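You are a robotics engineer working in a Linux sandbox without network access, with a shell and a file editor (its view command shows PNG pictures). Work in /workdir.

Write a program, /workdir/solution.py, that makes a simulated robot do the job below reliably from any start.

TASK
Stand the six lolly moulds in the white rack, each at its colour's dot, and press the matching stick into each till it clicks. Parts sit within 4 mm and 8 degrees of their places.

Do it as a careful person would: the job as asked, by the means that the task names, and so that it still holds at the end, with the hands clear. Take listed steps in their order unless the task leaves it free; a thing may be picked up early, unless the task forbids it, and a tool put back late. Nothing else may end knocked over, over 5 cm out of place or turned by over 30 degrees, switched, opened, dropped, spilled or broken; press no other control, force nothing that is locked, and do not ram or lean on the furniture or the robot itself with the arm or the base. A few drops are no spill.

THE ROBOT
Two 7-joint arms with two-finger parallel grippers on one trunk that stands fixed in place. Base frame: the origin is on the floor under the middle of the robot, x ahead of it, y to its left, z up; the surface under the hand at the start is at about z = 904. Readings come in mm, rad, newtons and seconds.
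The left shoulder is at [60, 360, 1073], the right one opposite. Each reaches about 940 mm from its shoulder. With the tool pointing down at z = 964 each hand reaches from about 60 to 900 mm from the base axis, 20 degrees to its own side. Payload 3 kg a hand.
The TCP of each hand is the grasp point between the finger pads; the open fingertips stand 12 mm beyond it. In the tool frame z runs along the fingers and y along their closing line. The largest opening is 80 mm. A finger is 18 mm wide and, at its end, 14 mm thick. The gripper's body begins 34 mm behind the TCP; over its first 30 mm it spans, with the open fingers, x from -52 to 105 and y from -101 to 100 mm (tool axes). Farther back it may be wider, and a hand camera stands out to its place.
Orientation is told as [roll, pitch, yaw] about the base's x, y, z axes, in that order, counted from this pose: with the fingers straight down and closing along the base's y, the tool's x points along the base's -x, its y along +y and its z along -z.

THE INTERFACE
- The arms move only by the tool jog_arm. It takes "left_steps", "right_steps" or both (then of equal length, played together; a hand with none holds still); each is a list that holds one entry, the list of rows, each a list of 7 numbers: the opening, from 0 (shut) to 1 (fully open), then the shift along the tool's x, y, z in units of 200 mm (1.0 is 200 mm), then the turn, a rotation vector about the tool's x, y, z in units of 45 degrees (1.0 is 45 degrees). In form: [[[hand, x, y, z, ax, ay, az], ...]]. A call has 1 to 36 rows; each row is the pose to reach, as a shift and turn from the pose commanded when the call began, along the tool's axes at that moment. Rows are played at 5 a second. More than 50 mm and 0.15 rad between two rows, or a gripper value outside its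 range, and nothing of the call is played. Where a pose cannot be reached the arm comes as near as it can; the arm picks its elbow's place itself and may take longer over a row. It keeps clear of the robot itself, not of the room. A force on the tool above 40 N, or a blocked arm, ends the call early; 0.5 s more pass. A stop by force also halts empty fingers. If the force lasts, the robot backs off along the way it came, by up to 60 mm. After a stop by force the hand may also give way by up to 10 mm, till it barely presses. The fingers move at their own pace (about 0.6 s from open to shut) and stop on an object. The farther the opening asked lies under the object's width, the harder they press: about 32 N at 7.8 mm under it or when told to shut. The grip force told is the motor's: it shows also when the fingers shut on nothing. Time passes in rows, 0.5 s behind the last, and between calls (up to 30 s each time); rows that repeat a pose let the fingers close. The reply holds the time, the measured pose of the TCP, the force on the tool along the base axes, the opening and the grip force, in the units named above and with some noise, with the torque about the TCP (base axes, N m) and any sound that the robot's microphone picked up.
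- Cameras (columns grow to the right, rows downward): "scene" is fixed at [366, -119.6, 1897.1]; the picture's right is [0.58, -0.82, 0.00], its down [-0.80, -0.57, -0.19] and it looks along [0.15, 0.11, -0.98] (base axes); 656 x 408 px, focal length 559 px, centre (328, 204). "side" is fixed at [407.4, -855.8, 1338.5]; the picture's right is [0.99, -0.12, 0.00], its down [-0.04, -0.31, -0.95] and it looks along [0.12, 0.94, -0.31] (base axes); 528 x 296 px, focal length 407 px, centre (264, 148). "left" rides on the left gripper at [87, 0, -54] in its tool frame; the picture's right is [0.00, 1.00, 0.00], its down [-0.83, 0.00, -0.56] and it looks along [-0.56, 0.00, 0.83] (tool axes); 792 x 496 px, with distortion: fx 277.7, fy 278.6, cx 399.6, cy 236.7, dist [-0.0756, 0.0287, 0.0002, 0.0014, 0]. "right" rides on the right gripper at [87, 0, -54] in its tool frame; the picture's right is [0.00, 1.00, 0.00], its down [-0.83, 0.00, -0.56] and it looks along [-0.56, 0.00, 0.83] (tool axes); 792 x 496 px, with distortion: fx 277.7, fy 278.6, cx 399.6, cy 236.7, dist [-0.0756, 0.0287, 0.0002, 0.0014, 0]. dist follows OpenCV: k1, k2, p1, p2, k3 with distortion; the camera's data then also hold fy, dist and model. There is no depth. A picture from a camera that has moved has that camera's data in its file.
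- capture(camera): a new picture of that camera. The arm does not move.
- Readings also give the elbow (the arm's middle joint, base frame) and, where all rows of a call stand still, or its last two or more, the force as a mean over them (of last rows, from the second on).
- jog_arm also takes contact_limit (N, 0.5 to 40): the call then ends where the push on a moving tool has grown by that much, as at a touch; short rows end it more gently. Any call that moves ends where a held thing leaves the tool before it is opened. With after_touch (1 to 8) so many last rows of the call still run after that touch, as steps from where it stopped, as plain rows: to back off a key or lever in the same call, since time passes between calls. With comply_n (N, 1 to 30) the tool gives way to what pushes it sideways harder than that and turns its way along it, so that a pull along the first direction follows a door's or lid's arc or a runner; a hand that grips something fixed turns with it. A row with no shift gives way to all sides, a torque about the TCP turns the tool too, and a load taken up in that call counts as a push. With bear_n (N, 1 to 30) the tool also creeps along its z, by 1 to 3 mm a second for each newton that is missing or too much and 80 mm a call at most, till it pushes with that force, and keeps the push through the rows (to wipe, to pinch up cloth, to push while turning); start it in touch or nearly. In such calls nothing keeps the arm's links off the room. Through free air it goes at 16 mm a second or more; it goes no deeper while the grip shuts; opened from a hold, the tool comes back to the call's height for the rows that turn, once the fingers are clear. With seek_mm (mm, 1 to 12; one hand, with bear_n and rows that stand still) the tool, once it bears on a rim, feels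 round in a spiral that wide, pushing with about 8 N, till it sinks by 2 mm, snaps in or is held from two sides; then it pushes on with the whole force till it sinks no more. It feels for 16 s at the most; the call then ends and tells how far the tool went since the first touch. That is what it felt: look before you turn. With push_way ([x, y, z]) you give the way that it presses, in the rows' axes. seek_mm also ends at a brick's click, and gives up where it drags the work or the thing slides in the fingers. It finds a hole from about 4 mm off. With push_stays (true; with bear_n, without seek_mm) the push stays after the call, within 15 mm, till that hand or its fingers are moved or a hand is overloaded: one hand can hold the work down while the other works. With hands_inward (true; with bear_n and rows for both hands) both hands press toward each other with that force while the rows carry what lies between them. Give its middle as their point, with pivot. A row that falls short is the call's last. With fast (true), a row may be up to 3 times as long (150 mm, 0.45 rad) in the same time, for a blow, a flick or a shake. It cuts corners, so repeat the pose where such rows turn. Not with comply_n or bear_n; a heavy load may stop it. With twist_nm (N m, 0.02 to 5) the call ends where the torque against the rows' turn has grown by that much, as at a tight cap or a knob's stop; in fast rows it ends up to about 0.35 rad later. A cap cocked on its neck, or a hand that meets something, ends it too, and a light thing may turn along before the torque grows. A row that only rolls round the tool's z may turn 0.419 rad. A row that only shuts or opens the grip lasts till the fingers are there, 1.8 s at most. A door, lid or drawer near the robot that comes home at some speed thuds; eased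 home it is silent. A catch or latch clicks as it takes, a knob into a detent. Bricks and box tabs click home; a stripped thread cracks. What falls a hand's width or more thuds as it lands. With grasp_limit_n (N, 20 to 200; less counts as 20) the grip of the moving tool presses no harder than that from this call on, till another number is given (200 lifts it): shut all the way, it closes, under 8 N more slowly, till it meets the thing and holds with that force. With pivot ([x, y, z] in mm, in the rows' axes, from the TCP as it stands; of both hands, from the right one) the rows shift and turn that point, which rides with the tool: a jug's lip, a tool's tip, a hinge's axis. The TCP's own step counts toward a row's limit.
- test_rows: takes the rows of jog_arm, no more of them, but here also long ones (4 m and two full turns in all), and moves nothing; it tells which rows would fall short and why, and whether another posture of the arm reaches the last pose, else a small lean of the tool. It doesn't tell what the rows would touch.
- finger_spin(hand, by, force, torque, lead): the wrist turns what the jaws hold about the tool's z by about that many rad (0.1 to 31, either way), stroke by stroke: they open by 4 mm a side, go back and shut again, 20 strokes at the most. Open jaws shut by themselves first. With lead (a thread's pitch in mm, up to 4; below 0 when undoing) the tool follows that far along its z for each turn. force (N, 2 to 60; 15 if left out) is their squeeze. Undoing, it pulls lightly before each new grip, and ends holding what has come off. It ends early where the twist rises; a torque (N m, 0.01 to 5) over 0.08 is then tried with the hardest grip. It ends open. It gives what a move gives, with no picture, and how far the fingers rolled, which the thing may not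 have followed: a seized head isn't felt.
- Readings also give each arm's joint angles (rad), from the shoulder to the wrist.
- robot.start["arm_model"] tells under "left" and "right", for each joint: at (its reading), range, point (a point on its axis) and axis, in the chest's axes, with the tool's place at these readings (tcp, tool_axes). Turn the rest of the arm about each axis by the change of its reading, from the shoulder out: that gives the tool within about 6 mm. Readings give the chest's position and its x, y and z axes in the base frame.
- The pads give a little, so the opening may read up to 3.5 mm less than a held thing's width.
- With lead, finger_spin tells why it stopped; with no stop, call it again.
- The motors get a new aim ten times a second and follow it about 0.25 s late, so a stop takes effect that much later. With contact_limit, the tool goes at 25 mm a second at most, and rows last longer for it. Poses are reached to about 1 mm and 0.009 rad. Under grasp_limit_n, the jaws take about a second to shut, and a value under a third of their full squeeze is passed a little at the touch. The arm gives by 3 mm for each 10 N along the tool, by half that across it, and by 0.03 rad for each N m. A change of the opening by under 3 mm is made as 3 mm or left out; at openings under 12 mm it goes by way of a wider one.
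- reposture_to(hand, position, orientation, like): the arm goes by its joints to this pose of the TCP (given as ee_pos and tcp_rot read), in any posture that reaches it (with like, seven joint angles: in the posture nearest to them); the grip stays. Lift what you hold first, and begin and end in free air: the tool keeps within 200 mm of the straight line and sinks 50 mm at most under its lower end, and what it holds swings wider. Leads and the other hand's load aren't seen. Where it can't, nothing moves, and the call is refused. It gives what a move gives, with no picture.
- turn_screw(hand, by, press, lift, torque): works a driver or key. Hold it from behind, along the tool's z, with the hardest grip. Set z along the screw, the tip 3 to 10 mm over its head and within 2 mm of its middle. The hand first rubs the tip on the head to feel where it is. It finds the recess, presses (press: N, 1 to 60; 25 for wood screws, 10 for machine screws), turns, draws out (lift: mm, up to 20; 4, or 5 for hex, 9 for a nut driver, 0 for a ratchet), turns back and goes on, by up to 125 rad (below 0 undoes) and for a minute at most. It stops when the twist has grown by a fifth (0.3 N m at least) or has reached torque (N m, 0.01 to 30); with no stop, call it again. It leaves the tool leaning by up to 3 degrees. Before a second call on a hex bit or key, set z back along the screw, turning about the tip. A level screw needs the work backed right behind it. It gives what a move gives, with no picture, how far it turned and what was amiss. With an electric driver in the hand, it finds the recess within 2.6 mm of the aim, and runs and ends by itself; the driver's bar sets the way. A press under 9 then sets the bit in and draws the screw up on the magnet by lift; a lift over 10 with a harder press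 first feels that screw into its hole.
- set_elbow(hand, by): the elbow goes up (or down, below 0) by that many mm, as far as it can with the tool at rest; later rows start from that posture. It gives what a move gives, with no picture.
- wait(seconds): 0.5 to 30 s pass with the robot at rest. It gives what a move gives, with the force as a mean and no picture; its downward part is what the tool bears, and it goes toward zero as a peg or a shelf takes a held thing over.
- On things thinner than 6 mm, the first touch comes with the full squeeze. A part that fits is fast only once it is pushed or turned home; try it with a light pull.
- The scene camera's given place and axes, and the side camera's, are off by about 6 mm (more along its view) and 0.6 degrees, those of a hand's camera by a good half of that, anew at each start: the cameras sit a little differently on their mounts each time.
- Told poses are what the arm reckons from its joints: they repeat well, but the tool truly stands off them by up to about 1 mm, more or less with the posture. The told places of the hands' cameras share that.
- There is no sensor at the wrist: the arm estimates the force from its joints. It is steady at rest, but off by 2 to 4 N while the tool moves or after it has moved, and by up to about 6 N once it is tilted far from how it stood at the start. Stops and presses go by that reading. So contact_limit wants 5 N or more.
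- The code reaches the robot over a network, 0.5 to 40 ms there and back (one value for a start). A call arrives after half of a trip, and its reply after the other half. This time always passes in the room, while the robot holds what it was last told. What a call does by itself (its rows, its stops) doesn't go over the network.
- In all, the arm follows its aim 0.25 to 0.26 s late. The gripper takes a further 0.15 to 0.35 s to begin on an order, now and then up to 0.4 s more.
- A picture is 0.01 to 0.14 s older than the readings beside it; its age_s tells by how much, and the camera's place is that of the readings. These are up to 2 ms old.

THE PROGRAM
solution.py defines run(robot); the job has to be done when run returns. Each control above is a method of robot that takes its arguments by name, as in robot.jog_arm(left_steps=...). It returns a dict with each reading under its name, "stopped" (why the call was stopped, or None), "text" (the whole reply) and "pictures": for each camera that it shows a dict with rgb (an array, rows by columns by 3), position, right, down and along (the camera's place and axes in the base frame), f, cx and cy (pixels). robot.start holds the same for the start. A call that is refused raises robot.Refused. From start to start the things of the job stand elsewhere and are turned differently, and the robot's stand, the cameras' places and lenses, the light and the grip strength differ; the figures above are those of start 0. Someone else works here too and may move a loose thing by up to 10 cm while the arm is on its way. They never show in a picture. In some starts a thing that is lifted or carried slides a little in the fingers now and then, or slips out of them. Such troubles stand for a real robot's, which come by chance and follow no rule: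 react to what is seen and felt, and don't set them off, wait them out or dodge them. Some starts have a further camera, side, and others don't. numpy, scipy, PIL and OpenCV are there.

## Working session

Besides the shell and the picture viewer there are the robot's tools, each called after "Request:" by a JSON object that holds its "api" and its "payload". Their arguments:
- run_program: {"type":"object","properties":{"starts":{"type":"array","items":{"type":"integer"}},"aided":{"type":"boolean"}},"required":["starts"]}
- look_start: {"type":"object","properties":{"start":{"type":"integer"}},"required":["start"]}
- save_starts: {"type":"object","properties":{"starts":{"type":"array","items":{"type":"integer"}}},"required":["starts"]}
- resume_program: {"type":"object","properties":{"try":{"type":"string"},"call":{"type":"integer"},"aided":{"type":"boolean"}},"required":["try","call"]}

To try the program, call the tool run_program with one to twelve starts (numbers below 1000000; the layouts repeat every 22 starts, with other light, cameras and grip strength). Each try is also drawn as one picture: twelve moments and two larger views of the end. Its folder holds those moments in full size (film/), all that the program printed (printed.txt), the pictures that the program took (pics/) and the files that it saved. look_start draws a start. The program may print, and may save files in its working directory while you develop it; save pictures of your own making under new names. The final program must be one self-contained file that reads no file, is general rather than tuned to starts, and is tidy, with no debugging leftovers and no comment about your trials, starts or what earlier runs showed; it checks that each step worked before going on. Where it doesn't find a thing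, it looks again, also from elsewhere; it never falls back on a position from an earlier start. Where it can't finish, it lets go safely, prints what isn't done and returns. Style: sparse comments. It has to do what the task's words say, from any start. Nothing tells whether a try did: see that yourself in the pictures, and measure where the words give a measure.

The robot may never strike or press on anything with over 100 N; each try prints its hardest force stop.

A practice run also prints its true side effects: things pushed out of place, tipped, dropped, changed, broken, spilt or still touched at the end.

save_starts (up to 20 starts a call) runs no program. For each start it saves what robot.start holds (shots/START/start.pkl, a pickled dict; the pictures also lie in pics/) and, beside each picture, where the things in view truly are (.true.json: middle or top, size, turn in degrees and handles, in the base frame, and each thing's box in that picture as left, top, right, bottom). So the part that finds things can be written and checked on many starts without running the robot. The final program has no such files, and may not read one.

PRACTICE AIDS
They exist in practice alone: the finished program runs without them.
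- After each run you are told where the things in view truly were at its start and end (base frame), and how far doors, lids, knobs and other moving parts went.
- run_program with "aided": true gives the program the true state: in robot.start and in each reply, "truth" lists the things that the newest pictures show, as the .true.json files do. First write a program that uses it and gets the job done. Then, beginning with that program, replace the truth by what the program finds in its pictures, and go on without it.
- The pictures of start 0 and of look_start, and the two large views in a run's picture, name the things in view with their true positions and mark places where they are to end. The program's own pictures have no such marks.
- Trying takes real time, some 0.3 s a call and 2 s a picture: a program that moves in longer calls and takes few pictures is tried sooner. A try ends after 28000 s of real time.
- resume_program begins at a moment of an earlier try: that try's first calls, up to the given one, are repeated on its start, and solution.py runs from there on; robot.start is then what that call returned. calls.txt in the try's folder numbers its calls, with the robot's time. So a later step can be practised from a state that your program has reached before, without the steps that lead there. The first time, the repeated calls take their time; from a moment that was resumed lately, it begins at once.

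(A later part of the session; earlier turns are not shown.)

Request:
{"api": "run_program", "payload": {"starts": [2017,2018,2019,2020,2021,2022], "aided": false}}

```text
start 2017: the program ran to its end; ended at 478 s after 228 calls; force stops 0; side effects: none; picture: runs/036_start2017/film.png
truly, at the start (base frame, mm): red lolly mould middle [763.0, -172.0, 954.0], turned -90.0 degrees; orange lolly mould middle [763.0, -280.0, 954.0], turned -90.0 degrees; yellow lolly mould middle [801.0, 54.0, 944.0], turned 85.0 degrees; green lolly mould middle [763.0, -226.0, 954.0], turned -90.0 degrees; blue lolly mould middle [763.0, -118.0, 954.0], turned -90.0 degrees; purple lolly mould middle [763.0, -64.0, 954.0], turned -90.0 degrees; red lolly stick middle [534.0, -226.0, 965.0], turned -90.0 degrees; orange lolly stick middle [582.0, -34.0, 929.0], turned 166.0 degrees; yellow lolly stick middle [540.0, -362.0, 924.0], turned 178.0 degrees; green lolly stick middle [534.0, -64.0, 965.0], turned -90.0 degrees; blue lolly stick middle [534.0, -172.0, 965.0], turned -90.0 degrees; purple lolly stick middle [534.0, -118.0, 965.0], turned -90.0 degrees; toaster lever middle [661.0, 180.0, 1030.0], slid to -0.0 (shut 0.0, open 76.0); toaster middle [692.0, 180.0, 999.0], turned -90.0 degrees; toaster browning dial middle [552.0, 150.0, 942.0], turned to 100.0 degrees (shut 0.0, open 250.0); toaster cancel button middle [555.0, 210.0, 942.0], slid to -0.0 (shut 0.0, open 2.0)
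truly, at the end (base frame, mm): red lolly mould middle [653.0, -12.0, 961.0], turned -90.0 degrees; orange lolly mould middle [654.0, -66.0, 961.0], turned -90.0 degrees; yellow lolly mould middle [654.0, -120.0, 961.0], turned -90.0 degrees; green lolly mould middle [654.0, -173.0, 961.0], turned 90.0 degrees; blue lolly mould middle [655.0, -228.0, 961.0], turned -90.0 degrees; purple lolly mould middle [654.0, -281.0, 961.0], turned -90.0 degrees; red lolly stick middle [653.0, -12.0, 998.0], turned -90.0 degrees; orange lolly stick middle [654.0, -66.0, 998.0], turned 90.0 degrees; yellow lolly stick middle [654.0, -120.0, 998.0], turned -90.0 degrees; green lolly stick middle [654.0, -173.0, 998.0], turned -90.0 degrees; blue lolly stick middle [655.0, -228.0, 998.0], turned -90.0 degrees; purple lolly stick middle [654.0, -282.0, 998.0], turned -90.0 degrees; kitchen scale tare button middle [519.0, -526.0, 923.0], slid to -0.0 (shut 0.0, open 2.0); kettle lid middle [671.0, 454.0, 1119.0], turned to -0.0 degrees (shut 0.0, open 82.0); kettle switch middle [574.0, 402.0, 942.0], turned to 0.0 degrees (shut 0.0, open 14.0); mug middle [555.0, -650.0, 951.0], turned -110.0 degrees
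truly, parts that move: toaster lever slides from 0 (shut) to 76 (open) mm: -0 at the start, -0 to -0 on the way, -0 at the end; toaster browning dial turns from 0 (shut) to 250 (open) degrees: 100 at the start, 100 to 100 on the way, 100 at the end; toaster cancel button slides from 0 (shut) to 2 (open) mm: -0 at the start, -0 to -0 on the way, -0 at the end; kitchen scale tare button slides from 0 (shut) to 2 (open) mm: -0 at the start, -0 to -0 on the way, -0 at the end; kettle lid turns from 0 (shut) to 82 (open) degrees: -0 at the start, -0 to -0 on the way, -0 at the end; kettle switch turns from 0 (shut) to 14 (open) degrees: 0 at the start, 0 to 0 on the way, 0 at the end; dial turns from 0 (shut) to 355 (open) degrees: 0 at the start, 0 to 0 on the way, 0 at the end
All six moulds stand in the rack with their sticks in.

start 2018: the program ran to its end; ended at 826 s after 343 calls; force stops 0; side effects: none; picture: runs/036_start2018/film.png
truly, at the start (base frame, mm): red lolly mould middle [763.0, -22.0, 954.0], turned -90.0 degrees; orange lolly mould middle [763.0, -130.0, 954.0], turned -90.0 degrees; yellow lolly mould middle [759.0, 213.0, 947.0], turned 90.0 degrees; green lolly mould middle [763.0, -76.0, 954.0], turned -90.0 degrees; blue lolly mould middle [763.0, 32.0, 954.0], turned -90.0 degrees; purple lolly mould middle [859.0, 91.0, 914.0], turned -87.0 degrees; red lolly stick middle [573.0, -74.0, 929.0], turned 13.0 degrees; orange lolly stick middle [423.0, 228.0, 919.0], turned 59.0 degrees; yellow lolly stick middle [577.0, -206.0, 923.0], turned -163.0 degrees; green lolly stick middle [534.0, 86.0, 965.0], turned -90.0 degrees; blue lolly stick middle [581.0, 7.0, 929.0], turned 13.0 degrees; purple lolly stick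 middle [534.0, 32.0, 965.0], turned -90.0 degrees; kitchen scale middle [610.0, -330.0, 913.0], turned -96.0 degrees; kitchen scale tare button middle [519.0, -376.0, 923.0], slid to -0.0 (shut 0.0, open 2.0); mug middle [555.0, -500.0, 951.0], turned -110.0 degrees; measuring jug middle [795.0, -370.0, 976.0], turned 90.0 degrees
truly, at the end (base frame, mm): red lolly mould middle [654.0, 139.0, 961.0], turned 90.0 degrees; orange lolly mould middle [655.0, 85.0, 961.0], turned -90.0 degrees; yellow lolly mould middle [655.0, 31.0, 961.0], turned -90.0 degrees; green lolly mould middle [654.0, -23.0, 961.0], turned -91.0 degrees; blue lolly mould middle [653.0, -76.0, 961.0], turned -90.0 degrees; purple lolly mould middle [654.0, -130.0, 961.0], turned 90.0 degrees; red lolly stick middle [654.0, 139.0, 998.0], turned -90.0 degrees; orange lolly stick middle [655.0, 85.0, 998.0], turned -90.0 degrees; yellow lolly stick middle [655.0, 31.0, 998.0], turned -88.0 degrees; green lolly stick middle [654.0, -23.0, 998.0], turned -91.0 degrees; blue lolly stick middle [653.0, -75.0, 998.0], turned 90.0 degrees; purple lolly stick middle [654.0, -131.0, 998.0], turned -90.0 degrees; kitchen scale tare button middle [519.0, -376.0, 923.0], slid to -0.0 (shut 0.0, open 2.0); mug middle [555.0, -500.0, 951.0], turned -110.0 degrees; toaster cancel button middle [555.0, 360.0, 942.0], slid to -0.0 (shut 0.0, open 2.0); toaster browning dial middle [552.0, 300.0, 942.0], turned to 100.0 degrees (shut 0.0, open 250.0)
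truly, parts that move: kitchen scale tare button slides from 0 (shut) to 2 (open) mm: -0 at the start, -0 to -0 on the way, -0 at the end; toaster lever slides from 0 (shut) to 76 (open) mm: -0 at the start, -0 to -0 on the way, -0 at the end; toaster browning dial turns from 0 (shut) to 250 (open) degrees: 100 at the start, 100 to 100 on the way, 100 at the end; dial turns from 0 (shut) to 355 (open) degrees: 0 at the start, 0 to 0 on the way, 0 at the end; toaster cancel button slides from 0 (shut) to 2 (open) mm: -0 at the start, -0 to -0 on the way, -0 at the end; kettle switch turns from 0 (shut) to 14 (open) degrees: 0 at the start, 0 to 0 on the way, 0 at the end; kettle lid turns from 0 (shut) to 82 (open) degrees: -0 at the start, -0 to -0 on the way, -0 at the end
Looking again, since the right hand has lost its load.
Looking again, since the right hand has lost its load.
All six moulds stand in the rack with their sticks in.

start 2019: the program ran to its end; ended at 548 s after 251 calls; force stops 0; side effects: none; picture: runs/036_start2019/film.png
truly, at the start (base frame, mm): red lolly mould middle [763.0, -22.0, 954.0], turned -90.0 degrees; orange lolly mould middle [771.0, -207.0, 944.0], turned 148.0 degrees; yellow lolly mould middle [833.0, 178.0, 914.0], turned 98.0 degrees; green lolly mould middle [763.0, -76.0, 954.0], turned -90.0 degrees; blue lolly mould middle [763.0, 32.0, 954.0], turned -90.0 degrees; purple lolly mould middle [719.0, 47.0, 954.0], turned -92.0 degrees; red lolly stick middle [534.0, -76.0, 965.0], turned -90.0 degrees; orange lolly stick middle [627.0, 221.0, 919.0], turned 71.0 degrees; yellow lolly stick middle [494.0, -177.0, 951.0], turned -106.0 degrees; green lolly stick middle [379.0, 212.0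, 919.0], turned 85.0 degrees; blue lolly stick middle [534.0, -22.0, 965.0], turned -90.0 degrees; purple lolly stick middle [534.0, 32.0, 965.0], turned -90.0 degrees; toaster lever middle [661.0, 330.0, 1030.0], slid to -0.0 (shut 0.0, open 76.0); toaster middle [692.0, 330.0, 999.0], turned -90.0 degrees; toaster browning dial middle [552.0, 300.0, 942.0], turned to 100.0 degrees (shut 0.0, open 250.0); kitchen scale tare button middle [519.0, -376.0, 923.0], slid to -0.0 (shut 0.0, open 2.0)
truly, at the end (base frame, mm): red lolly mould middle [654.0, 138.0, 961.0], turned -90.0 degrees; orange lolly mould middle [653.0, 84.0, 961.0], turned -90.0 degrees; yellow lolly mould middle [655.0, 30.0, 961.0], turned 90.0 degrees; green lolly mould middle [654.0, -24.0, 961.0], turned 90.0 degrees; blue lolly mould middle [653.0, -77.0, 961.0], turned -90.0 degrees; purple lolly mould middle [653.0, -132.0, 961.0], turned -90.0 degrees; red lolly stick middle [654.0, 138.0, 998.0], turned -90.0 degrees; orange lolly stick middle [653.0, 83.0, 998.0], turned 90.0 degrees; yellow lolly stick middle [655.0, 31.0, 998.0], turned -90.0 degrees; green lolly stick middle [654.0, -23.0, 998.0], turned 90.0 degrees; blue lolly stick middle [653.0, -78.0, 998.0], turned -90.0 degrees; purple lolly stick middle [653.0, -132.0, 999.0], turned -90.0 degrees; kitchen scale tare button middle [519.0, -376.0, 923.0], slid to -0.0 (shut 0.0, open 2.0); mug middle [555.0, -500.0, 951.0], turned -110.0 degrees; toaster cancel button middle [555.0, 360.0, 942.0], slid to -0.0 (shut 0.0, open 2.0); toaster browning dial middle [552.0, 300.0, 942.0], turned to 100.0 degrees (shut 0.0, open 250.0)
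truly, parts that move: toaster lever slides from 0 (shut) to 76 (open) mm: -0 at the start, -0 to -0 on the way, -0 at the end; toaster browning dial turns from 0 (shut) to 250 (open) degrees: 100 at the start, 100 to 100 on the way, 100 at the end; kitchen scale tare button slides from 0 (shut) to 2 (open) mm: -0 at the start, -0 to -0 on the way, -0 at the end; dial turns from 0 (shut) to 355 (open) degrees: 0 at the start, 0 to 0 on the way, 0 at the end; toaster cancel button slides from 0 (shut) to 2 (open) mm: -0 at the start, -0 to -0 on the way, -0 at the end; kettle switch turns from 0 (shut) to 14 (open) degrees: 0 at the start, 0 to 0 on the way, 0 at the end
All six moulds stand in the rack with their sticks in.

start 2020: the program ran to its end; ended at 501 s after 258 calls; force stops 0; side effects: none; picture: runs/036_start2020/film.png
truly, at the start (base frame, mm): red lolly mould middle [763.0, -122.0, 954.0], turned -90.0 degrees; orange lolly mould middle [673.0, -293.0, 944.0], turned -179.0 degrees; yellow lolly mould middle [763.0, 40.0, 954.0], turned -90.0 degrees; green lolly mould middle [763.0, -176.0, 954.0], turned -90.0 degrees; blue lolly mould middle [763.0, -68.0, 954.0], turned -90.0 degrees; purple lolly mould middle [763.0, -14.0, 954.0], turned -90.0 degrees; red lolly stick middle [580.0, -174.0, 929.0], turned -162.0 degrees; orange lolly stick middle [521.0, 101.0, 951.0], turned -141.0 degrees; yellow lolly stick middle [534.0, -230.0, 965.0], turned -90.0 degrees; green lolly stick middle [534.0, -14.0, 965.0], turned -90.0 degrees; blue lolly stick middle [534.0, -122.0, 965.0], turned -90.0 degrees; purple lolly stick middle [534.0, -68.0, 965.0], turned -90.0 degrees; toaster lever middle [661.0, 230.0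, 1030.0], slid to -0.0 (shut 0.0, open 76.0); toaster middle [692.0, 230.0, 999.0], turned -90.0 degrees; toaster browning dial middle [552.0, 200.0, 942.0], turned to 100.0 degrees (shut 0.0, open 250.0); kitchen scale tare button middle [519.0, -476.0, 923.0], slid to -0.0 (shut 0.0, open 2.0)
truly, at the end (base frame, mm): red lolly mould middle [653.0, 39.0, 961.0], turned -90.0 degrees; orange lolly mould middle [655.0, -14.0, 961.0], turned -90.0 degrees; yellow lolly mould middle [654.0, -69.0, 961.0], turned -90.0 degrees; green lolly mould middle [654.0, -122.0, 961.0], turned -90.0 degrees; blue lolly mould middle [654.0, -176.0, 961.0], turned -90.0 degrees; purple lolly mould middle [654.0, -230.0, 961.0], turned -90.0 degrees; red lolly stick middle [653.0, 40.0, 998.0], turned 90.0 degrees; orange lolly stick middle [655.0, -13.0, 998.0], turned -90.0 degrees; yellow lolly stick middle [654.0, -68.0, 998.0], turned -90.0 degrees; green lolly stick middle [654.0, -122.0, 999.0], turned -90.0 degrees; blue lolly stick middle [654.0, -176.0, 998.0], turned -90.0 degrees; purple lolly stick middle [654.0, -229.0, 998.0], turned -90.0 degrees; kitchen scale tare button middle [519.0, -476.0, 923.0], slid to -0.0 (shut 0.0, open 2.0); kettle switch middle [573.0, 453.0, 942.0], turned to 0.0 degrees (shut 0.0, open 14.0); kettle lid middle [671.0, 505.0, 1119.0], turned to -0.0 degrees (shut 0.0, open 82.0); mug middle [555.0, -600.0, 951.0], turned -110.0 degrees
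truly, parts that move: toaster lever slides from 0 (shut) to 76 (open) mm: -0 at the start, -0 to -0 on the way, -0 at the end; toaster browning dial turns from 0 (shut) to 250 (open) degrees: 100 at the start, 100 to 100 on the way, 100 at the end; kitchen scale tare button slides from 0 (shut) to 2 (open) mm: -0 at the start, -0 to -0 on the way, -0 at the end; toaster cancel button slides from 0 (shut) to 2 (open) mm: -0 at the start, -0 to -0 on the way, -0 at the end; kettle switch turns from 0 (shut) to 14 (open) degrees: 0 at the start, 0 to 0 on the way, 0 at the end; kettle lid turns from 0 (shut) to 82 (open) degrees: -0 at the start, -0 to -0 on the way, -0 at the end; dial turns from 0 (shut) to 355 (open) degrees: 0 at the start, 0 to 0 on the way, 0 at the end
Looking again, since there is no free way with the yellow mould.
All six moulds stand in the rack with their sticks in.

start 2021: the program ran to its end; ended at 814 s after 354 calls; force stops 0; side effects: none; picture: runs/036_start2021/film.png
truly, at the start (base frame, mm): red lolly mould middle [773.0, -106.0, 954.0], turned 77.0 degrees; orange lolly mould middle [816.0, -340.0, 914.0], turned -159.0 degrees; yellow lolly mould middle [821.0, 118.0, 943.0], turned -7.0 degrees; green lolly mould middle [813.0, -176.0, 954.0], turned -90.0 degrees; blue lolly mould middle [813.0, -68.0, 954.0], turned -90.0 degrees; purple lolly mould middle [813.0, -14.0, 954.0], turned -90.0 degrees; red lolly stick middle [584.0, -176.0, 965.0], turned -90.0 degrees; orange lolly stick middle [595.0, 103.0, 951.0], turned -52.0 degrees; yellow lolly stick middle [610.0, -302.0, 924.0], turned -90.0 degrees; green lolly stick middle [629.0, 7.0, 929.0], turned 173.0 degrees; blue lolly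 stick middle [584.0, -122.0, 965.0], turned -90.0 degrees; purple lolly stick middle [584.0, -68.0, 965.0], turned -90.0 degrees; toaster lever middle [711.0, 230.0, 1030.0], slid to -0.0 (shut 0.0, open 76.0); toaster middle [742.0, 230.0, 999.0], turned -90.0 degrees; toaster browning dial middle [602.0, 200.0, 942.0], turned to 100.0 degrees (shut 0.0, open 250.0); toaster cancel button middle [605.0, 260.0, 942.0], slid to -0.0 (shut 0.0, open 2.0)
truly, at the end (base frame, mm): red lolly mould middle [703.0, 40.0, 961.0], turned 90.0 degrees; orange lolly mould middle [703.0, -15.0, 961.0], turned 90.0 degrees; yellow lolly mould middle [704.0, -68.0, 961.0], turned -90.0 degrees; green lolly mould middle [703.0, -123.0, 961.0], turned -90.0 degrees; blue lolly mould middle [703.0, -176.0, 961.0], turned -90.0 degrees; purple lolly mould middle [703.0, -231.0, 961.0], turned -90.0 degrees; red lolly stick middle [703.0, 39.0, 999.0], turned -91.0 degrees; orange lolly stick middle [703.0, -15.0, 998.0], turned -90.0 degrees; yellow lolly stick middle [704.0, -69.0, 998.0], turned 90.0 degrees; green lolly stick middle [703.0, -123.0, 998.0], turned 90.0 degrees; blue lolly stick middle [703.0, -175.0, 999.0], turned -90.0 degrees; purple lolly stick middle [703.0, -231.0, 998.0], turned -90.0 degrees; kitchen scale tare button middle [569.0, -476.0, 923.0], slid to -0.0 (shut 0.0, open 2.0); kettle switch middle [624.0, 452.0, 942.0], turned to 0.0 degrees (shut 0.0, open 14.0); kettle lid middle [721.0, 504.0, 1119.0], turned to -0.0 degrees (shut 0.0, open 82.0); mug middle [605.0, -600.0, 951.0], turned -110.0 degrees
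truly, parts that move: toaster lever slides from 0 (shut) to 76 (open) mm: -0 at the start, -0 to -0 on the way, -0 at the end; toaster browning dial turns from 0 (shut) to 250 (open) degrees: 100 at the start, 100 to 100 on the way, 100 at the end; toaster cancel button slides from 0 (shut) to 2 (open) mm: -0 at the start, -0 to -0 on the way, -0 at the end; kitchen scale tare button slides from 0 (shut) to 2 (open) mm: -0 at the start, -0 to -0 on the way, -0 at the end; kettle switch turns from 0 (shut) to 14 (open) degrees: 0 at the start, 0 to 0 on the way, 0 at the end; kettle lid turns from 0 (shut) to 82 (open) degrees: -0 at the start, -0 to -0 on the way, -0 at the end; dial turns from 0 (shut) to 355 (open) degrees: 0 at the start, 0 to 0 on the way, 0 at the end
Looking again, since the right hand has lost its load.
All six moulds stand in the rack with their sticks in.

start 2022: the program ran to its end; ended at 510 s after 244 calls; force stops 0; side effects: none; picture: runs/036_start2022/film.png
truly, at the start (base frame, mm): red lolly mould middle [763.0, -72.0, 954.0], turned -90.0 degrees; orange lolly mould middle [775.0, -290.0, 914.0], turned 169.0 degrees; yellow lolly mould middle [763.0, 90.0, 954.0], turned -90.0 degrees; green lolly mould middle [729.0, -160.0, 954.0], turned -83.0 degrees; blue lolly mould middle [763.0, -18.0, 954.0], turned -90.0 degrees; purple lolly mould middle [763.0, 36.0, 954.0], turned -90.0 degrees; red lolly stick middle [534.0, -126.0, 965.0], turned -90.0 degrees; orange lolly stick middle [500.0, 95.0, 951.0], turned 87.0 degrees; yellow lolly stick middle [460.0, -345.0, 927.0], turned 70.0 degrees; green lolly stick middle [534.0, 36.0, 965.0], turned -90.0 degrees; blue lolly stick middle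 [339.0, -16.0, 919.0], turned 48.0 degrees; purple lolly stick middle [586.0, -44.0, 929.0], turned -12.0 degrees; toaster lever middle [661.0, 280.0, 1030.0], slid to -0.0 (shut 0.0, open 76.0); toaster middle [692.0, 280.0, 999.0], turned -90.0 degrees; toaster browning dial middle [552.0, 250.0, 942.0], turned to 100.0 degrees (shut 0.0, open 250.0); kettle lid middle [671.0, 555.0, 1119.0], turned to -0.0 degrees (shut 0.0, open 82.0)
truly, at the end (base frame, mm): red lolly mould middle [655.0, 90.0, 961.0], turned -90.0 degrees; orange lolly mould middle [655.0, 36.0, 961.0], turned -90.0 degrees; yellow lolly mould middle [655.0, -18.0, 961.0], turned -90.0 degrees; green lolly mould middle [655.0, -72.0, 961.0], turned -90.0 degrees; blue lolly mould middle [654.0, -126.0, 961.0], turned -90.0 degrees; purple lolly mould middle [654.0, -180.0, 961.0], turned -91.0 degrees; red lolly stick middle [655.0, 90.0, 998.0], turned -90.0 degrees; orange lolly stick middle [655.0, 37.0, 999.0], turned 90.0 degrees; yellow lolly stick middle [655.0, -19.0, 998.0], turned -90.0 degrees; green lolly stick middle [655.0, -72.0, 998.0], turned -90.0 degrees; blue lolly stick middle [655.0, -126.0, 998.0], turned 89.0 degrees; purple lolly stick middle [654.0, -180.0, 998.0], turned 90.0 degrees; kitchen scale tare button middle [519.0, -426.0, 923.0], slid to -0.0 (shut 0.0, open 2.0); mug middle [555.0, -550.0, 951.0], turned -110.0 degrees; kettle switch middle [573.0, 503.0, 942.0], turned to 0.0 degrees (shut 0.0, open 14.0); toaster cancel button middle [555.0, 310.0, 942.0], slid to -0.0 (shut 0.0, open 2.0)
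truly, parts that move: toaster lever slides from 0 (shut) to 76 (open) mm: -0 at the start, -0 to -0 on the way, -0 at the end; toaster browning dial turns from 0 (shut) to 250 (open) degrees: 100 at the start, 100 to 100 on the way, 100 at the end; kettle lid turns from 0 (shut) to 82 (open) degrees: -0 at the start, -0 to -0 on the way, -0 at the end; kitchen scale tare button slides from 0 (shut) to 2 (open) mm: -0 at the start, -0 to -0 on the way, -0 at the end; dial turns from 0 (shut) to 355 (open) degrees: 0 at the start, 0 to 0 on the way, 0 at the end; kettle switch turns from 0 (shut) to 14 (open) degrees: 0 at the start, 0 to 0 on the way, 0 at the end; toaster cancel button slides from 0 (shut) to 2 (open) mm: -0 at the start, -0 to -0 on the way, -0 at the end; top drawer slides from 0 (shut) to 475 (open) mm: 0 at the start, 0 to 0 on the way, 0 at the end
All six moulds stand in the rack with their sticks in.
```

Request:
{"api": "run_program", "payload": {"starts": [2023,2024,2025,2026,2029], "aided": false}}

```text
start 2023: the program ran to its end; ended at 624 s after 293 calls; force stops 0; side effects: none; picture: runs/037_start2023/film.png
truly, at the start (base frame, mm): red lolly mould middle [713.0, -72.0, 954.0], turned -90.0 degrees; orange lolly mould middle [699.0, -291.0, 914.0], turned -175.0 degrees; yellow lolly mould middle [754.0, 51.0, 944.0], turned -108.0 degrees; green lolly mould middle [713.0, -126.0, 954.0], turned -90.0 degrees; blue lolly mould middle [713.0, -18.0, 954.0], turned -90.0 degrees; purple lolly mould middle [713.0, 36.0, 954.0], turned -90.0 degrees; red lolly stick middle [484.0, -126.0, 965.0], turned -90.0 degrees; orange lolly stick middle [379.0, 260.0, 927.0], turned -42.0 degrees; yellow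 lolly stick middle [272.0, -220.0, 927.0], turned -156.0 degrees; green lolly stick middle [484.0, 36.0, 965.0], turned -90.0 degrees; blue lolly stick middle [484.0, -72.0, 965.0], turned -90.0 degrees; purple lolly stick middle [484.0, -18.0, 965.0], turned -90.0 degrees; toaster lever middle [611.0, 280.0, 1030.0], slid to -0.0 (shut 0.0, open 76.0); toaster middle [642.0, 280.0, 999.0], turned -90.0 degrees; toaster browning dial middle [502.0, 250.0, 942.0], turned to 100.0 degrees (shut 0.0, open 250.0); toaster cancel button middle [505.0, 310.0, 942.0], slid to -0.0 (shut 0.0, open 2.0)
truly, at the end (base frame, mm): red lolly mould middle [605.0, 90.0, 961.0], turned -90.0 degrees; orange lolly mould middle [606.0, 36.0, 961.0], turned -90.0 degrees; yellow lolly mould middle [604.0, -17.0, 961.0], turned -90.0 degrees; green lolly mould middle [605.0, -71.0, 961.0], turned 90.0 degrees; blue lolly mould middle [605.0, -126.0, 961.0], turned -90.0 degrees; purple lolly mould middle [604.0, -179.0, 961.0], turned -90.0 degrees; red lolly stick middle [605.0, 90.0, 998.0], turned -90.0 degrees; orange lolly stick middle [606.0, 35.0, 998.0], turned 90.0 degrees; yellow lolly stick middle [604.0, -16.0, 998.0], turned 90.0 degrees; green lolly stick middle [605.0, -70.0, 998.0], turned -90.0 degrees; blue lolly stick middle [605.0, -125.0, 998.0], turned -90.0 degrees; purple lolly stick middle [604.0, -178.0, 998.0], turned -90.0 degrees; kitchen scale tare button middle [469.0, -426.0, 923.0], slid to -0.0 (shut 0.0, open 2.0); kettle switch middle [523.0, 503.0, 942.0], turned to 0.0 degrees (shut 0.0, open 14.0); kettle lid middle [621.0, 555.0, 1119.0], turned to -0.0 degrees (shut 0.0, open 82.0); mug middle [505.0, -550.0, 951.0], turned -110.0 degrees
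truly, parts that move: toaster lever slides from 0 (shut) to 76 (open) mm: -0 at the start, -0 to -0 on the way, -0 at the end; toaster browning dial turns from 0 (shut) to 250 (open) degrees: 100 at the start, 100 to 100 on the way, 100 at the end; toaster cancel button slides from 0 (shut) to 2 (open) mm: -0 at the start, -0 to -0 on the way, -0 at the end; dial turns from 0 (shut) to 355 (open) degrees: 0 at the start, 0 to 0 on the way, 0 at the end; kitchen scale tare button slides from 0 (shut) to 2 (open) mm: -0 at the start, -0 to -0 on the way, -0 at the end; kettle lid turns from 0 (shut) to 82 (open) degrees: -0 at the start, -0 to -0 on the way, -0 at the end; kettle switch turns from 0 (shut) to 14 (open) degrees: 0 at the start, 0 to 0 on the way, 0 at the end
Looking again, since the right hand has lost its load.
All six moulds stand in the rack with their sticks in.

start 2024: the program ran to its end; ended at 553 s after 263 calls; force stops 0; side effects: none; picture: runs/037_start2024/film.png
truly, at the start (base frame, mm): red lolly mould middle [713.0, -72.0, 954.0], turned -90.0 degrees; orange lolly mould middle [646.0, -247.0, 944.0], turned 146.0 degrees; yellow lolly mould middle [807.0, 76.0, 914.0], turned 103.0 degrees; green lolly mould middle [713.0, -126.0, 954.0], turned -90.0 degrees; blue lolly mould middle [713.0, -18.0, 954.0], turned -90.0 degrees; purple lolly mould middle [676.0, 48.0, 954.0], turned -66.0 degrees; red lolly stick middle [532.0, -149.0, 929.0], turned 15.0 degrees; orange lolly stick middle [531.0, 120.0, 929.0], turned 1.0 degrees; yellow lolly stick middle [447.0, -196.0, 951.0], turned -90.0 degrees; green lolly stick middle [484.0, 36.0, 965.0], turned -90.0 degrees; blue lolly stick middle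 [484.0, -72.0, 965.0], turned -90.0 degrees; purple lolly stick middle [484.0, -18.0, 965.0], turned -90.0 degrees; toaster lever middle [611.0, 280.0, 1030.0], slid to -0.0 (shut 0.0, open 76.0); toaster browning dial middle [502.0, 250.0, 942.0], turned to 100.0 degrees (shut 0.0, open 250.0); kitchen scale middle [560.0, -380.0, 913.0], turned -96.0 degrees; toaster middle [642.0, 280.0, 999.0], turned -90.0 degrees
truly, at the end (base frame, mm): red lolly mould middle [603.0, 88.0, 961.0], turned -90.0 degrees; orange lolly mould middle [605.0, 34.0, 961.0], turned 90.0 degrees; yellow lolly mould middle [604.0, -19.0, 961.0], turned -90.0 degrees; green lolly mould middle [603.0, -74.0, 961.0], turned -90.0 degrees; blue lolly mould middle [603.0, -128.0, 961.0], turned -90.0 degrees; purple lolly mould middle [604.0, -182.0, 961.0], turned -90.0 degrees; red lolly stick middle [603.0, 88.0, 998.0], turned 90.0 degrees; orange lolly stick middle [605.0, 34.0, 998.0], turned 90.0 degrees; yellow lolly stick middle [604.0, -20.0, 998.0], turned -90.0 degrees; green lolly stick middle [603.0, -74.0, 998.0], turned -90.0 degrees; blue lolly stick middle [603.0, -128.0, 998.0], turned -90.0 degrees; purple lolly stick middle [604.0, -181.0, 998.0], turned -90.0 degrees; kitchen scale tare button middle [469.0, -426.0, 923.0], slid to -0.0 (shut 0.0, open 2.0); kettle lid middle [621.0, 554.0, 1119.0], turned to -0.0 degrees (shut 0.0, open 82.0); mug middle [505.0, -550.0, 951.0], turned -110.0 degrees; kettle switch middle [524.0, 502.0, 942.0], turned to 0.0 degrees (shut 0.0, open 14.0)
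truly, parts that move: toaster lever slides from 0 (shut) to 76 (open) mm: -0 at the start, -0 to -0 on the way, -0 at the end; toaster browning dial turns from 0 (shut) to 250 (open) degrees: 100 at the start, 100 to 100 on the way, 100 at the end; kitchen scale tare button slides from 0 (shut) to 2 (open) mm: -0 at the start, -0 to -0 on the way, -0 at the end; dial turns from 0 (shut) to 355 (open) degrees: 0 at the start, 0 to 0 on the way, 0 at the end; kettle lid turns from 0 (shut) to 82 (open) degrees: -0 at the start, -0 to -0 on the way, -0 at the end; kettle switch turns from 0 (shut) to 14 (open) degrees: 0 at the start, 0 to 0 on the way, 0 at the end; toaster cancel button slides from 0 (shut) to 2 (open) mm: -0 at the start, -0 to -0 on the way, -0 at the end
All six moulds stand in the rack with their sticks in.

start 2025: the program ran to its end; ended at 685 s after 303 calls; force stops 0; side effects: none; picture: runs/037_start2025/film.png
truly, at the start (base frame, mm): red lolly mould middle [763.0, -122.0, 954.0], turned -90.0 degrees; orange lolly mould middle [770.0, -336.0, 914.0], turned -1.0 degrees; yellow lolly mould middle [830.0, 114.0, 914.0], turned -42.0 degrees; green lolly mould middle [763.0, -176.0, 954.0], turned -90.0 degrees; blue lolly mould middle [763.0, -68.0, 954.0], turned -90.0 degrees; purple lolly mould middle [723.0, -1.0, 954.0], turned -79.0 degrees; red lolly stick middle [534.0, -176.0, 965.0], turned -90.0 degrees; orange lolly stick middle [538.0, 121.0, 927.0], turned -159.0 degrees; yellow lolly stick middle [534.0, -230.0, 965.0], turned -90.0 degrees; green lolly stick middle [534.0, -14.0, 965.0], turned -90.0 degrees; blue lolly stick middle [534.0, -122.0, 965.0], turned -90.0 degrees; purple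 lolly stick middle [534.0, -68.0, 965.0], turned -90.0 degrees; toaster lever middle [661.0, 230.0, 1030.0], slid to -0.0 (shut 0.0, open 76.0); toaster middle [692.0, 230.0, 999.0], turned -90.0 degrees; toaster browning dial middle [552.0, 200.0, 942.0], turned to 100.0 degrees (shut 0.0, open 250.0); toaster cancel button middle [555.0, 260.0, 942.0], slid to -0.0 (shut 0.0, open 2.0)
truly, at the end (base frame, mm): red lolly mould middle [654.0, 41.0, 961.0], turned -90.0 degrees; orange lolly mould middle [654.0, -13.0, 961.0], turned -90.0 degrees; yellow lolly mould middle [653.0, -68.0, 961.0], turned 90.0 degrees; green lolly mould middle [654.0, -121.0, 961.0], turned 90.0 degrees; blue lolly mould middle [653.0, -176.0, 961.0], turned -90.0 degrees; purple lolly mould middle [653.0, -230.0, 961.0], turned -90.0 degrees; red lolly stick middle [654.0, 40.0, 998.0], turned -90.0 degrees; orange lolly stick middle [654.0, -14.0, 998.0], turned 90.0 degrees; yellow lolly stick middle [653.0, -68.0, 998.0], turned -90.0 degrees; green lolly stick middle [654.0, -121.0, 998.0], turned -90.0 degrees; blue lolly stick middle [653.0, -175.0, 998.0], turned -90.0 degrees; purple lolly stick middle [653.0, -229.0, 999.0], turned -90.0 degrees; kitchen scale tare button middle [519.0, -476.0, 923.0], slid to -0.0 (shut 0.0, open 2.0); kettle switch middle [574.0, 452.0, 942.0], turned to 0.0 degrees (shut 0.0, open 14.0); kettle lid middle [671.0, 504.0, 1119.0], turned to -0.0 degrees (shut 0.0, open 82.0); mug middle [555.0, -600.0, 951.0], turned -110.0 degrees
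truly, parts that move: toaster lever slides from 0 (shut) to 76 (open) mm: -0 at the start, -0 to -0 on the way, -0 at the end; toaster browning dial turns from 0 (shut) to 250 (open) degrees: 100 at the start, 100 to 100 on the way, 100 at the end; toaster cancel button slides from 0 (shut) to 2 (open) mm: -0 at the start, -0 to -0 on the way, -0 at the end; kitchen scale tare button slides from 0 (shut) to 2 (open) mm: -0 at the start, -0 to -0 on the way, -0 at the end; kettle switch turns from 0 (shut) to 14 (open) degrees: 0 at the start, 0 to 0 on the way, 0 at the end; kettle lid turns from 0 (shut) to 82 (open) degrees: -0 at the start, -0 to -0 on the way, -0 at the end; dial turns from 0 (shut) to 355 (open) degrees: 0 at the start, 0 to 0 on the way, 0 at the end
All six moulds stand in the rack with their sticks in.

start 2026: the program ran to its end; ended at 537 s after 251 calls; force stops 0; side effects: none; picture: runs/037_start2026/film.png
truly, at the start (base frame, mm): red lolly mould middle [713.0, -72.0, 954.0], turned -90.0 degrees; orange lolly mould middle [713.0, -180.0, 954.0], turned -90.0 degrees; yellow lolly mould middle [713.0, 90.0, 954.0], turned -90.0 degrees; green lolly mould middle [713.0, -126.0, 954.0], turned -90.0 degrees; blue lolly mould middle [713.0, -18.0, 954.0], turned -90.0 degrees; purple lolly mould middle [713.0, 36.0, 954.0], turned -90.0 degrees; red lolly stick middle [525.0, -126.0, 929.0], turned -174.0 degrees; orange lolly stick middle [522.0, 123.0, 929.0], turned -123.0 degrees; yellow lolly stick middle [441.0, -196.0, 951.0], turned -165.0 degrees; green lolly stick middle [528.0, 37.0, 929.0], turned 176.0 degrees; blue lolly stick middle [484.0, -72.0, 965.0], turned -90.0 degrees; purple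 lolly stick middle [484.0, -18.0, 965.0], turned -90.0 degrees; toaster lever middle [611.0, 280.0, 1030.0], slid to -0.0 (shut 0.0, open 76.0); toaster browning dial middle [502.0, 250.0, 942.0], turned to 100.0 degrees (shut 0.0, open 250.0); lolly rack middle [604.0, -45.0, 940.0], turned -90.0 degrees; drying board middle [600.0, -45.0, 936.0], turned -90.0 degrees
truly, at the end (base frame, mm): red lolly mould middle [599.0, 89.0, 961.0], turned -89.0 degrees; orange lolly mould middle [601.0, 35.0, 961.0], turned -89.0 degrees; yellow lolly mould middle [602.0, -20.0, 961.0], turned -90.0 degrees; green lolly mould middle [603.0, -73.0, 961.0], turned 91.0 degrees; blue lolly mould middle [602.0, -126.0, 961.0], turned -89.0 degrees; purple lolly mould middle [604.0, -180.0, 961.0], turned -89.0 degrees; red lolly stick middle [599.0, 89.0, 998.0], turned 91.0 degrees; orange lolly stick middle [601.0, 35.0, 998.0], turned 91.0 degrees; yellow lolly stick middle [602.0, -20.0, 998.0], turned -89.0 degrees; green lolly stick middle [603.0, -73.0, 998.0], turned 90.0 degrees; blue lolly stick middle [602.0, -126.0, 998.0], turned -89.0 degrees; purple lolly stick middle [604.0, -180.0, 998.0], turned -89.0 degrees; kitchen scale tare button middle [469.0, -426.0, 923.0], slid to -0.0 (shut 0.0, open 2.0); kettle lid middle [621.0, 554.0, 1119.0], turned to -0.0 degrees (shut 0.0, open 82.0); kettle switch middle [524.0, 502.0, 942.0], turned to 0.0 degrees (shut 0.0, open 14.0); mug middle [505.0, -550.0, 951.0], turned -110.0 degrees
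truly, parts that move: toaster lever slides from 0 (shut) to 76 (open) mm: -0 at the start, -0 to -0 on the way, -0 at the end; toaster browning dial turns from 0 (shut) to 250 (open) degrees: 100 at the start, 100 to 100 on the way, 100 at the end; kitchen scale tare button slides from 0 (shut) to 2 (open) mm: -0 at the start, -0 to -0 on the way, -0 at the end; dial turns from 0 (shut) to 355 (open) degrees: 0 at the start, 0 to 0 on the way, 0 at the end; kettle lid turns from 0 (shut) to 82 (open) degrees: -0 at the start, -0 to -0 on the way, -0 at the end; kettle switch turns from 0 (shut) to 14 (open) degrees: 0 at the start, 0 to 0 on the way, 0 at the end; toaster cancel button slides from 0 (shut) to 2 (open) mm: -0 at the start, -0 to -0 on the way, -0 at the end
All six moulds stand in the rack with their sticks in.

start 2029: the program ran to its end; ended at 1009 s after 377 calls; force stops 0; side effects: none; picture: runs/037_start2029/film.png
truly, at the start (base frame, mm): red lolly mould middle [813.0, -172.0, 954.0], turned -90.0 degrees; orange lolly mould middle [841.0, -387.0, 922.0], turned -86.0 degrees; yellow lolly mould middle [878.0, 78.0, 914.0], turned 150.0 degrees; green lolly mould middle [813.0, -226.0, 954.0], turned -90.0 degrees; blue lolly mould middle [813.0, -118.0, 954.0], turned -90.0 degrees; purple lolly mould middle [907.0, -60.0, 922.0], turned 177.0 degrees; red lolly stick middle [632.0, -233.0, 929.0], turned 179.0 degrees; orange lolly stick middle [517.0, 72.0, 919.0], turned 128.0 degrees; yellow lolly stick middle [584.0, -280.0, 965.0], turned -90.0 degrees; green lolly stick middle [584.0, -64.0, 965.0], turned -90.0 degrees; blue lolly stick middle [584.0, -172.0, 965.0], turned -90.0 degrees; purple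 lolly stick middle [584.0, -118.0, 965.0], turned -90.0 degrees; toaster lever middle [711.0, 180.0, 1030.0], slid to -0.0 (shut 0.0, open 76.0); toaster middle [742.0, 180.0, 999.0], turned -90.0 degrees; toaster cancel button middle [605.0, 210.0, 942.0], slid to -0.0 (shut 0.0, open 2.0); toaster browning dial middle [602.0, 150.0, 942.0], turned to 100.0 degrees (shut 0.0, open 250.0)
truly, at the end (base frame, mm): red lolly mould middle [704.0, -9.0, 961.0], turned -90.0 degrees; orange lolly mould middle [704.0, -62.0, 961.0], turned 90.0 degrees; yellow lolly mould middle [878.0, 78.0, 914.0], turned 150.0 degrees; green lolly mould middle [704.0, -171.0, 961.0], turned -90.0 degrees; blue lolly mould middle [705.0, -224.0, 961.0], turned 90.0 degrees; purple lolly mould middle [704.0, -278.0, 961.0], turned -90.0 degrees; red lolly stick middle [704.0, -8.0, 998.0], turned 90.0 degrees; orange lolly stick middle [704.0, -62.0, 998.0], turned 90.0 degrees; yellow lolly stick middle [584.0, -280.0, 965.0], turned -90.0 degrees; green lolly stick middle [704.0, -171.0, 998.0], turned -90.0 degrees; blue lolly stick middle [705.0, -223.0, 998.0], turned -90.0 degrees; purple lolly stick middle [704.0, -278.0, 998.0], turned -89.0 degrees; kitchen scale tare button middle [569.0, -526.0, 923.0], slid to -0.0 (shut 0.0, open 2.0); kettle switch middle [623.0, 403.0, 942.0], turned to 0.0 degrees (shut 0.0, open 14.0); kettle lid middle [721.0, 455.0, 1119.0], turned to -0.0 degrees (shut 0.0, open 82.0); mug middle [605.0, -650.0, 951.0], turned -110.0 degrees
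truly, parts that move: toaster lever slides from 0 (shut) to 76 (open) mm: -0 at the start, -0 to -0 on the way, -0 at the end; toaster cancel button slides from 0 (shut) to 2 (open) mm: -0 at the start, -0 to -0 on the way, -0 at the end; toaster browning dial turns from 0 (shut) to 250 (open) degrees: 100 at the start, 100 to 100 on the way, 100 at the end; kitchen scale tare button slides from 0 (shut) to 2 (open) mm: -0 at the start, -0 to -0 on the way, -0 at the end; kettle switch turns from 0 (shut) to 14 (open) degrees: 0 at the start, 0 to 0 on the way, 0 at the end; kettle lid turns from 0 (shut) to 82 (open) degrees: -0 at the start, -0 to -0 on the way, -0 at the end; dial turns from 0 (shut) to 355 (open) degrees: 0 at the start, 0 to 0 on the way, 0 at the end
Looking again, since there is no free way to the yellow mould.
Looking again, since there is no free way to the yellow mould.
Looking again, since there is no free way to the yellow mould.
Looking again, since there is no free way to the yellow mould.
Looking again, since there is no free way to the yellow mould.
Looking again, since there is no free way to the yellow mould.
Not done: yellow mould, yellow stick.
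```

View /workdir/runs/037_start2029/film.png

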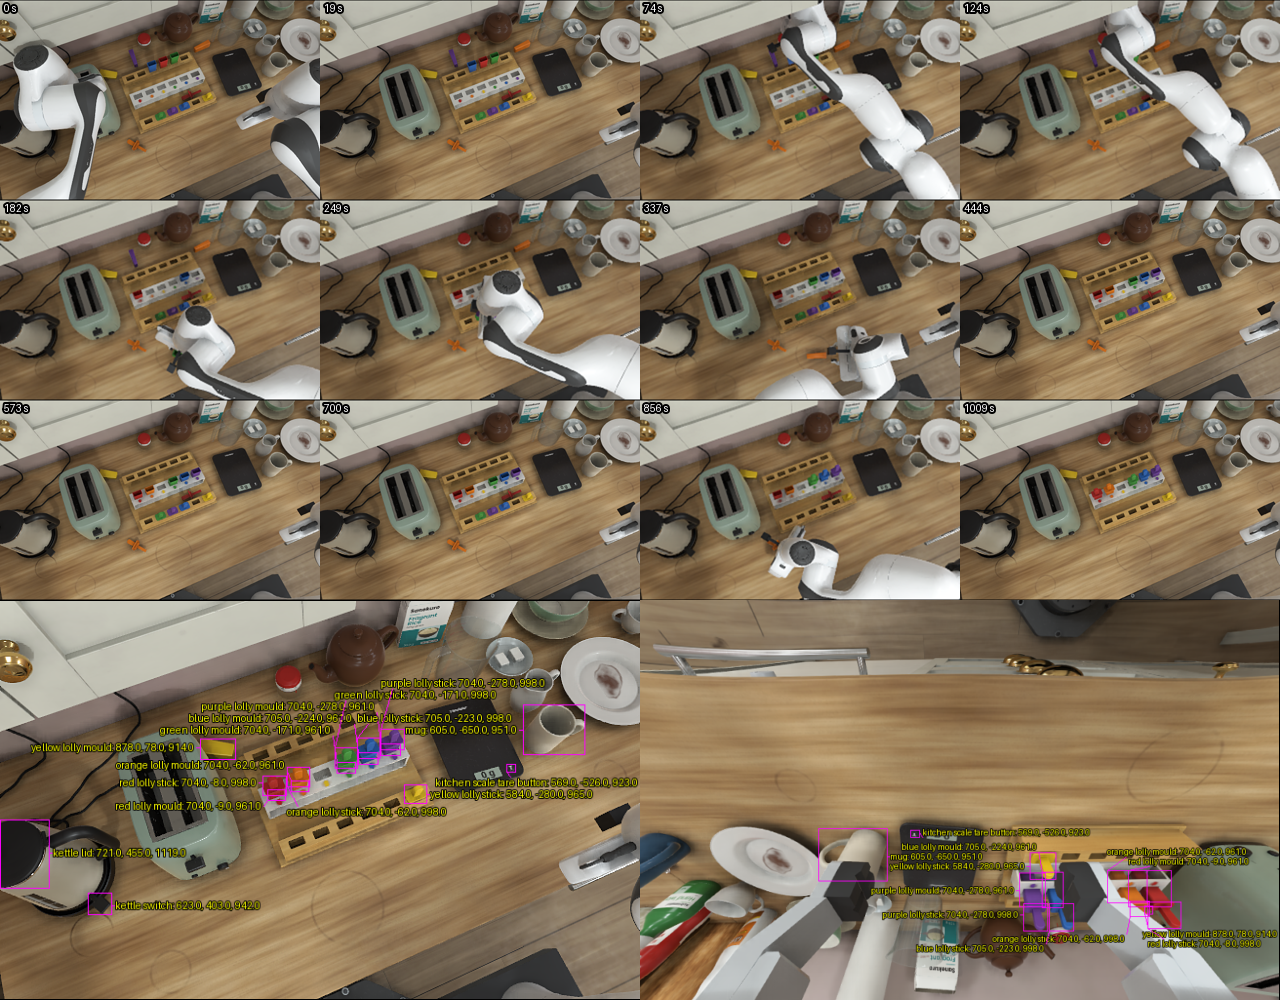

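```bash
cd /workdir; head -5 runs/037_start2029/calls.txt | cut -c1-200; python - <<'E'
import re
L=open('/workdir/runs/037_start2029/calls.txt').read().splitlines()
prev=0
for l in L:
    m=re.findall(r'[\d.]+',l)
    try: t=float(m[1])
    except: continue
    if t-prev>9: print(round(t-prev),l[:120])
    prev=t
E
cat dev/t_way.py dev/k.py dev/fake.py; ls dev/t_dr*.py; cat dev/t_dr6.py
```

```text
1 2.1 s jog_arm
2 5.5 s jog_arm
3 5.5 s capture
4 8.8 s jog_arm
5 8.9 s capture
32 21 61.1 s reposture_to
28 35 116.6 s jog_arm
22 47 154.5 s jog_arm
10 54 171.5 s jog_arm
19 73 234.2 s jog_arm
10 79 248.7 s jog_arm
12 97 301.8 s jog_arm
9 103 317.2 s jog_arm
10 116 352.6 s jog_arm
12 121 369.6 s jog_arm
34 133 423.1 s jog_arm
32 155 487.6 s reposture_to
32 176 550.1 s reposture_to
32 198 615.5 s reposture_to
32 219 679.0 s reposture_to
31 240 741.6 s reposture_to
14 261 787.2 s reposture_to
11 304 856.4 s jog_arm
10 330 911.6 s jog_arm
10 342 944.5 s reposture_to
from k import *
import fake
np.set_printoptions(precision=1,suppress=True,linewidth=200)
def job_at(run,t,kind,layout):
    r=[r for r in records(run) if r['kind']==kind and int(r['time'])==t][0]
    j=Job(fake.Fake(layout)); j.scene=scene(r); j.body.state={**j.body.state,**r['state']}; j.body.aims={h:j.body.tool(h) for h in HANDS}
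    return j,r
if __name__=='__main__':
    j,r=job_at('014_start34',416,'hand',12); part=j.scene.parts[r['part']]; hand='right'
    load=Load(part,hand,inv(r['T'])@j.body.tool(hand),r['load'][2]); world=j.world(hand)
    print('start room',carried(load,4).at(j.body.tool(hand)).clearance(world,30), j.body.arms[hand].solids(j.body.joints(hand)).clearance(world,30))
    for put in j.planner().puts(*load,True)[:14]:
        h=clear_height(put.tool,0,carried(load,4),world); P=raised(put.tool,np.array([h,14,0]))
        way=j.body.route(hand,j.body.joints(hand),P[0],carried(load,4),world)
        print('%.1f'%put.cost,put.final,desc(put.tool),put.tool[:3,3],h,carried(load,4).at(P[0]).clearance(world,30),way is not None, way is not None and j.body.arms[hand].track(way[1],P[None])[1])
"""Replay of kept records."""
import sys; sys.path.insert(0,'/workdir/dev')
from lib import *
import glob
from geo import tile
def records(run):
    f=open(glob.glob(f'/workdir/runs/{run}*/kept.pkl')[0] if '_' not in run else f'/workdir/runs/{run}/kept.pkl','rb'); out=[]
    while True:
        try: out.append(pickle.load(f))
        except EOFError: return out
def views(r):
    out=[]
    for d in r['views']:
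        m=Mount(); m.offset,m.white=d['offset'],d['white']
        v=View.__new__(View); v.name,v.mount,v.gap,v.told,v.focal,v.centre,v.dist=d['name'],m,d['gap'],d['told'],d['focal'],d['centre'],d['dist']
        v.rgb=np.ascontiguousarray(cv2.imdecode(d['jpg'],1)[...,::-1]); v.size=np.array(v.rgb.shape[1::-1]); v.tool=v.told@inv(CAMERA_MOUNT); v.robot=Solids(*d['robot']); out.append(v)
    return out
def scene(r):
    sc=Scene(r['rack']); sc.kitchen,sc.slots,sc.board=r['kitchen'],r['slots'],r.get('board',r['kitchen'])
    for p,T in zip(sc.parts,r['parts']): p.T=T
    return sc
def crop(v,sc,part,Ts,size=420,mm=75):
    P=Ts[0][:3,3]; c=v.project(P); rr=mm*v.focal[0]/norm(v.local(P)); k=size/2/rr
    M=np.array([[k,0,-(c[0]-rr)*k],[0,k,-(c[1]-rr)*k]])
    im=cv2.warpAffine(np.ascontiguousarray(v.rgb[...,::-1]),M,(size,size),flags=cv2.INTER_CUBIC)
    for T,col in zip(Ts,((255,255,255),(0,255,0),(255,0,255))):
        p,_=outline(v,part.shape.pieces,T,3); sh=v.shows(p,sc.obstacles(part))
        for q,s in zip(v.project(p),sh): cv2.circle(im,tuple(np.round(M[:,:2]@q+M[:,2]).astype(int)),1 if s else 0,col,-1)
    return im
if __name__=='__main__':
    R=records(sys.argv[1]); ims=[]
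    for t in sys.argv[2:]:
        for r in R:
            if int(r['time'])==int(t) and r['part'] is not None:
                sc=scene(r); v=views(r)[0]; im=crop(v,sc,sc.parts[r['part']],[r['T']]); cv2.putText(im,t+' '+r['kind'],(5,15),0,.5,(0,255,255),1); ims.append(im)
    cv2.imwrite('/workdir/v/a.png',tile(ims,min(3,len(ims))))
"""Kinematic stand-in for the robot (no physics)."""
import sys,pickle,numpy as np
sys.path.insert(0,'/workdir/dev')
import lib as L
from scipy.spatial.transform import Rotation
class Fake:
    class Refused(Exception): pass
    def __init__(s,n):
        s.start=pickle.load(open(f'/workdir/shots/{n}/start.pkl','rb')); s.state=dict(s.start)
        chest=L.pose(s.start['chest position'],np.transpose(s.start['chest axes']))
        s.arms={h:L.Arm(s.start['arm_model'][h],chest) for h in L.HANDS}
        s.q={h:np.array(s.start[h+'_joint angles']) for h in L.HANDS}; s.t=0; s.calls=0
    def jog_arm(s,left_steps=None,right_steps=None,**kw):
        for h,rows in (('left',left_steps),('right',right_steps)):
            if rows is None: continue
            rows=np.array(rows[0]); assert 1<=len(rows)<=36
            a=s.arms[h]; T0=a.forward(s.q[h])
            P=T0@L.pose(rows[:,1:4]*200,L.turn(rows[:,4:]*np.pi/4))
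            PP=np.concatenate([T0[None],P]); d,w=L.apart(PP[:-1],PP[1:]); assert d.max()<50 and w.max()<.15,(d,w)
            fine=np.concatenate([L.blend(A,B,[.5,1]) for A,B in zip(PP[:-1],PP[1:])])
            q,c=a.track(s.q[h],fine); s.q[h]=q[-1]; T=a.forward(q[-1])
            s.state[h+'_ee_pos']=T[:3,3].tolist(); s.state[h+'_tcp_rot']=Rotation.from_matrix(T[:3,:3]@L.TOOL_DOWN).as_euler('xyz').tolist()
            s.state[h+'_joint angles']=q[-1].tolist(); s.state[h+'_finger_gap']=rows[-1,0]*80
            s.t+=len(rows)*.2+.5; s.calls+=1
        s.state['time']=s.t; s.state['stopped']=None
        return dict(s.state)
    def capture(s,camera): return {'pictures':{camera:s.start['pictures'][camera]}}
dev/t_dr.py
dev/t_dr2.py
dev/t_dr3.py
dev/t_dr4.py
dev/t_dr5.py
dev/t_dr6.py
dev/t_drag.py
from t_way import *
import time,copy
run=sys.argv[1]; t=int(sys.argv[2]); k=int(sys.argv[3]); lay=int(sys.argv[4])
j,r=job_at(run,t,'survey',lay)
sc=j.scene; part=sc.parts[k]
pl=j.planner(); hand='right'; arm=j.body.arms[hand]; world=j.world(hand)
print(arm.low,arm.high)
for sh in eval(sys.argv[5]):
    d=pl.drag(part,np.array([*sh,0.]))
    if not np.isfinite(d.cost): print(sh,'inf'); continue
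    height=clear_height(d.tool,d.slant,gripper(0),world)
    way=withdrawn(d.tool,np.array([height,14,0]),d.slant)
    print(sh,'%.1f'%d.cost,desc(d.tool),(inv(part.T)@d.tool)[:3,3],'plan joints',np.round(arm.track(arm.reach(way[:1],arm.rest)[0],way[None])[0][0,-1],2).tolist())
    for name,q in (('here',j.body.joints(hand)),('ideal',arm.reach(j.body.tool(hand)[None],arm.rest)[0][0]),('home',arm.rest)):
      for _ in range(2):
        w=j.body.route(hand,q,way[0],gripper(0)+fingers(80),world)
        if w is None: print('   ',name,None); continue
        J,s=arm.track(w[1],way[None]); print('   ',name,s[0],arm.solids(J).clearance(world,20)[0],np.round(J[0,-1],2).tolist())
```

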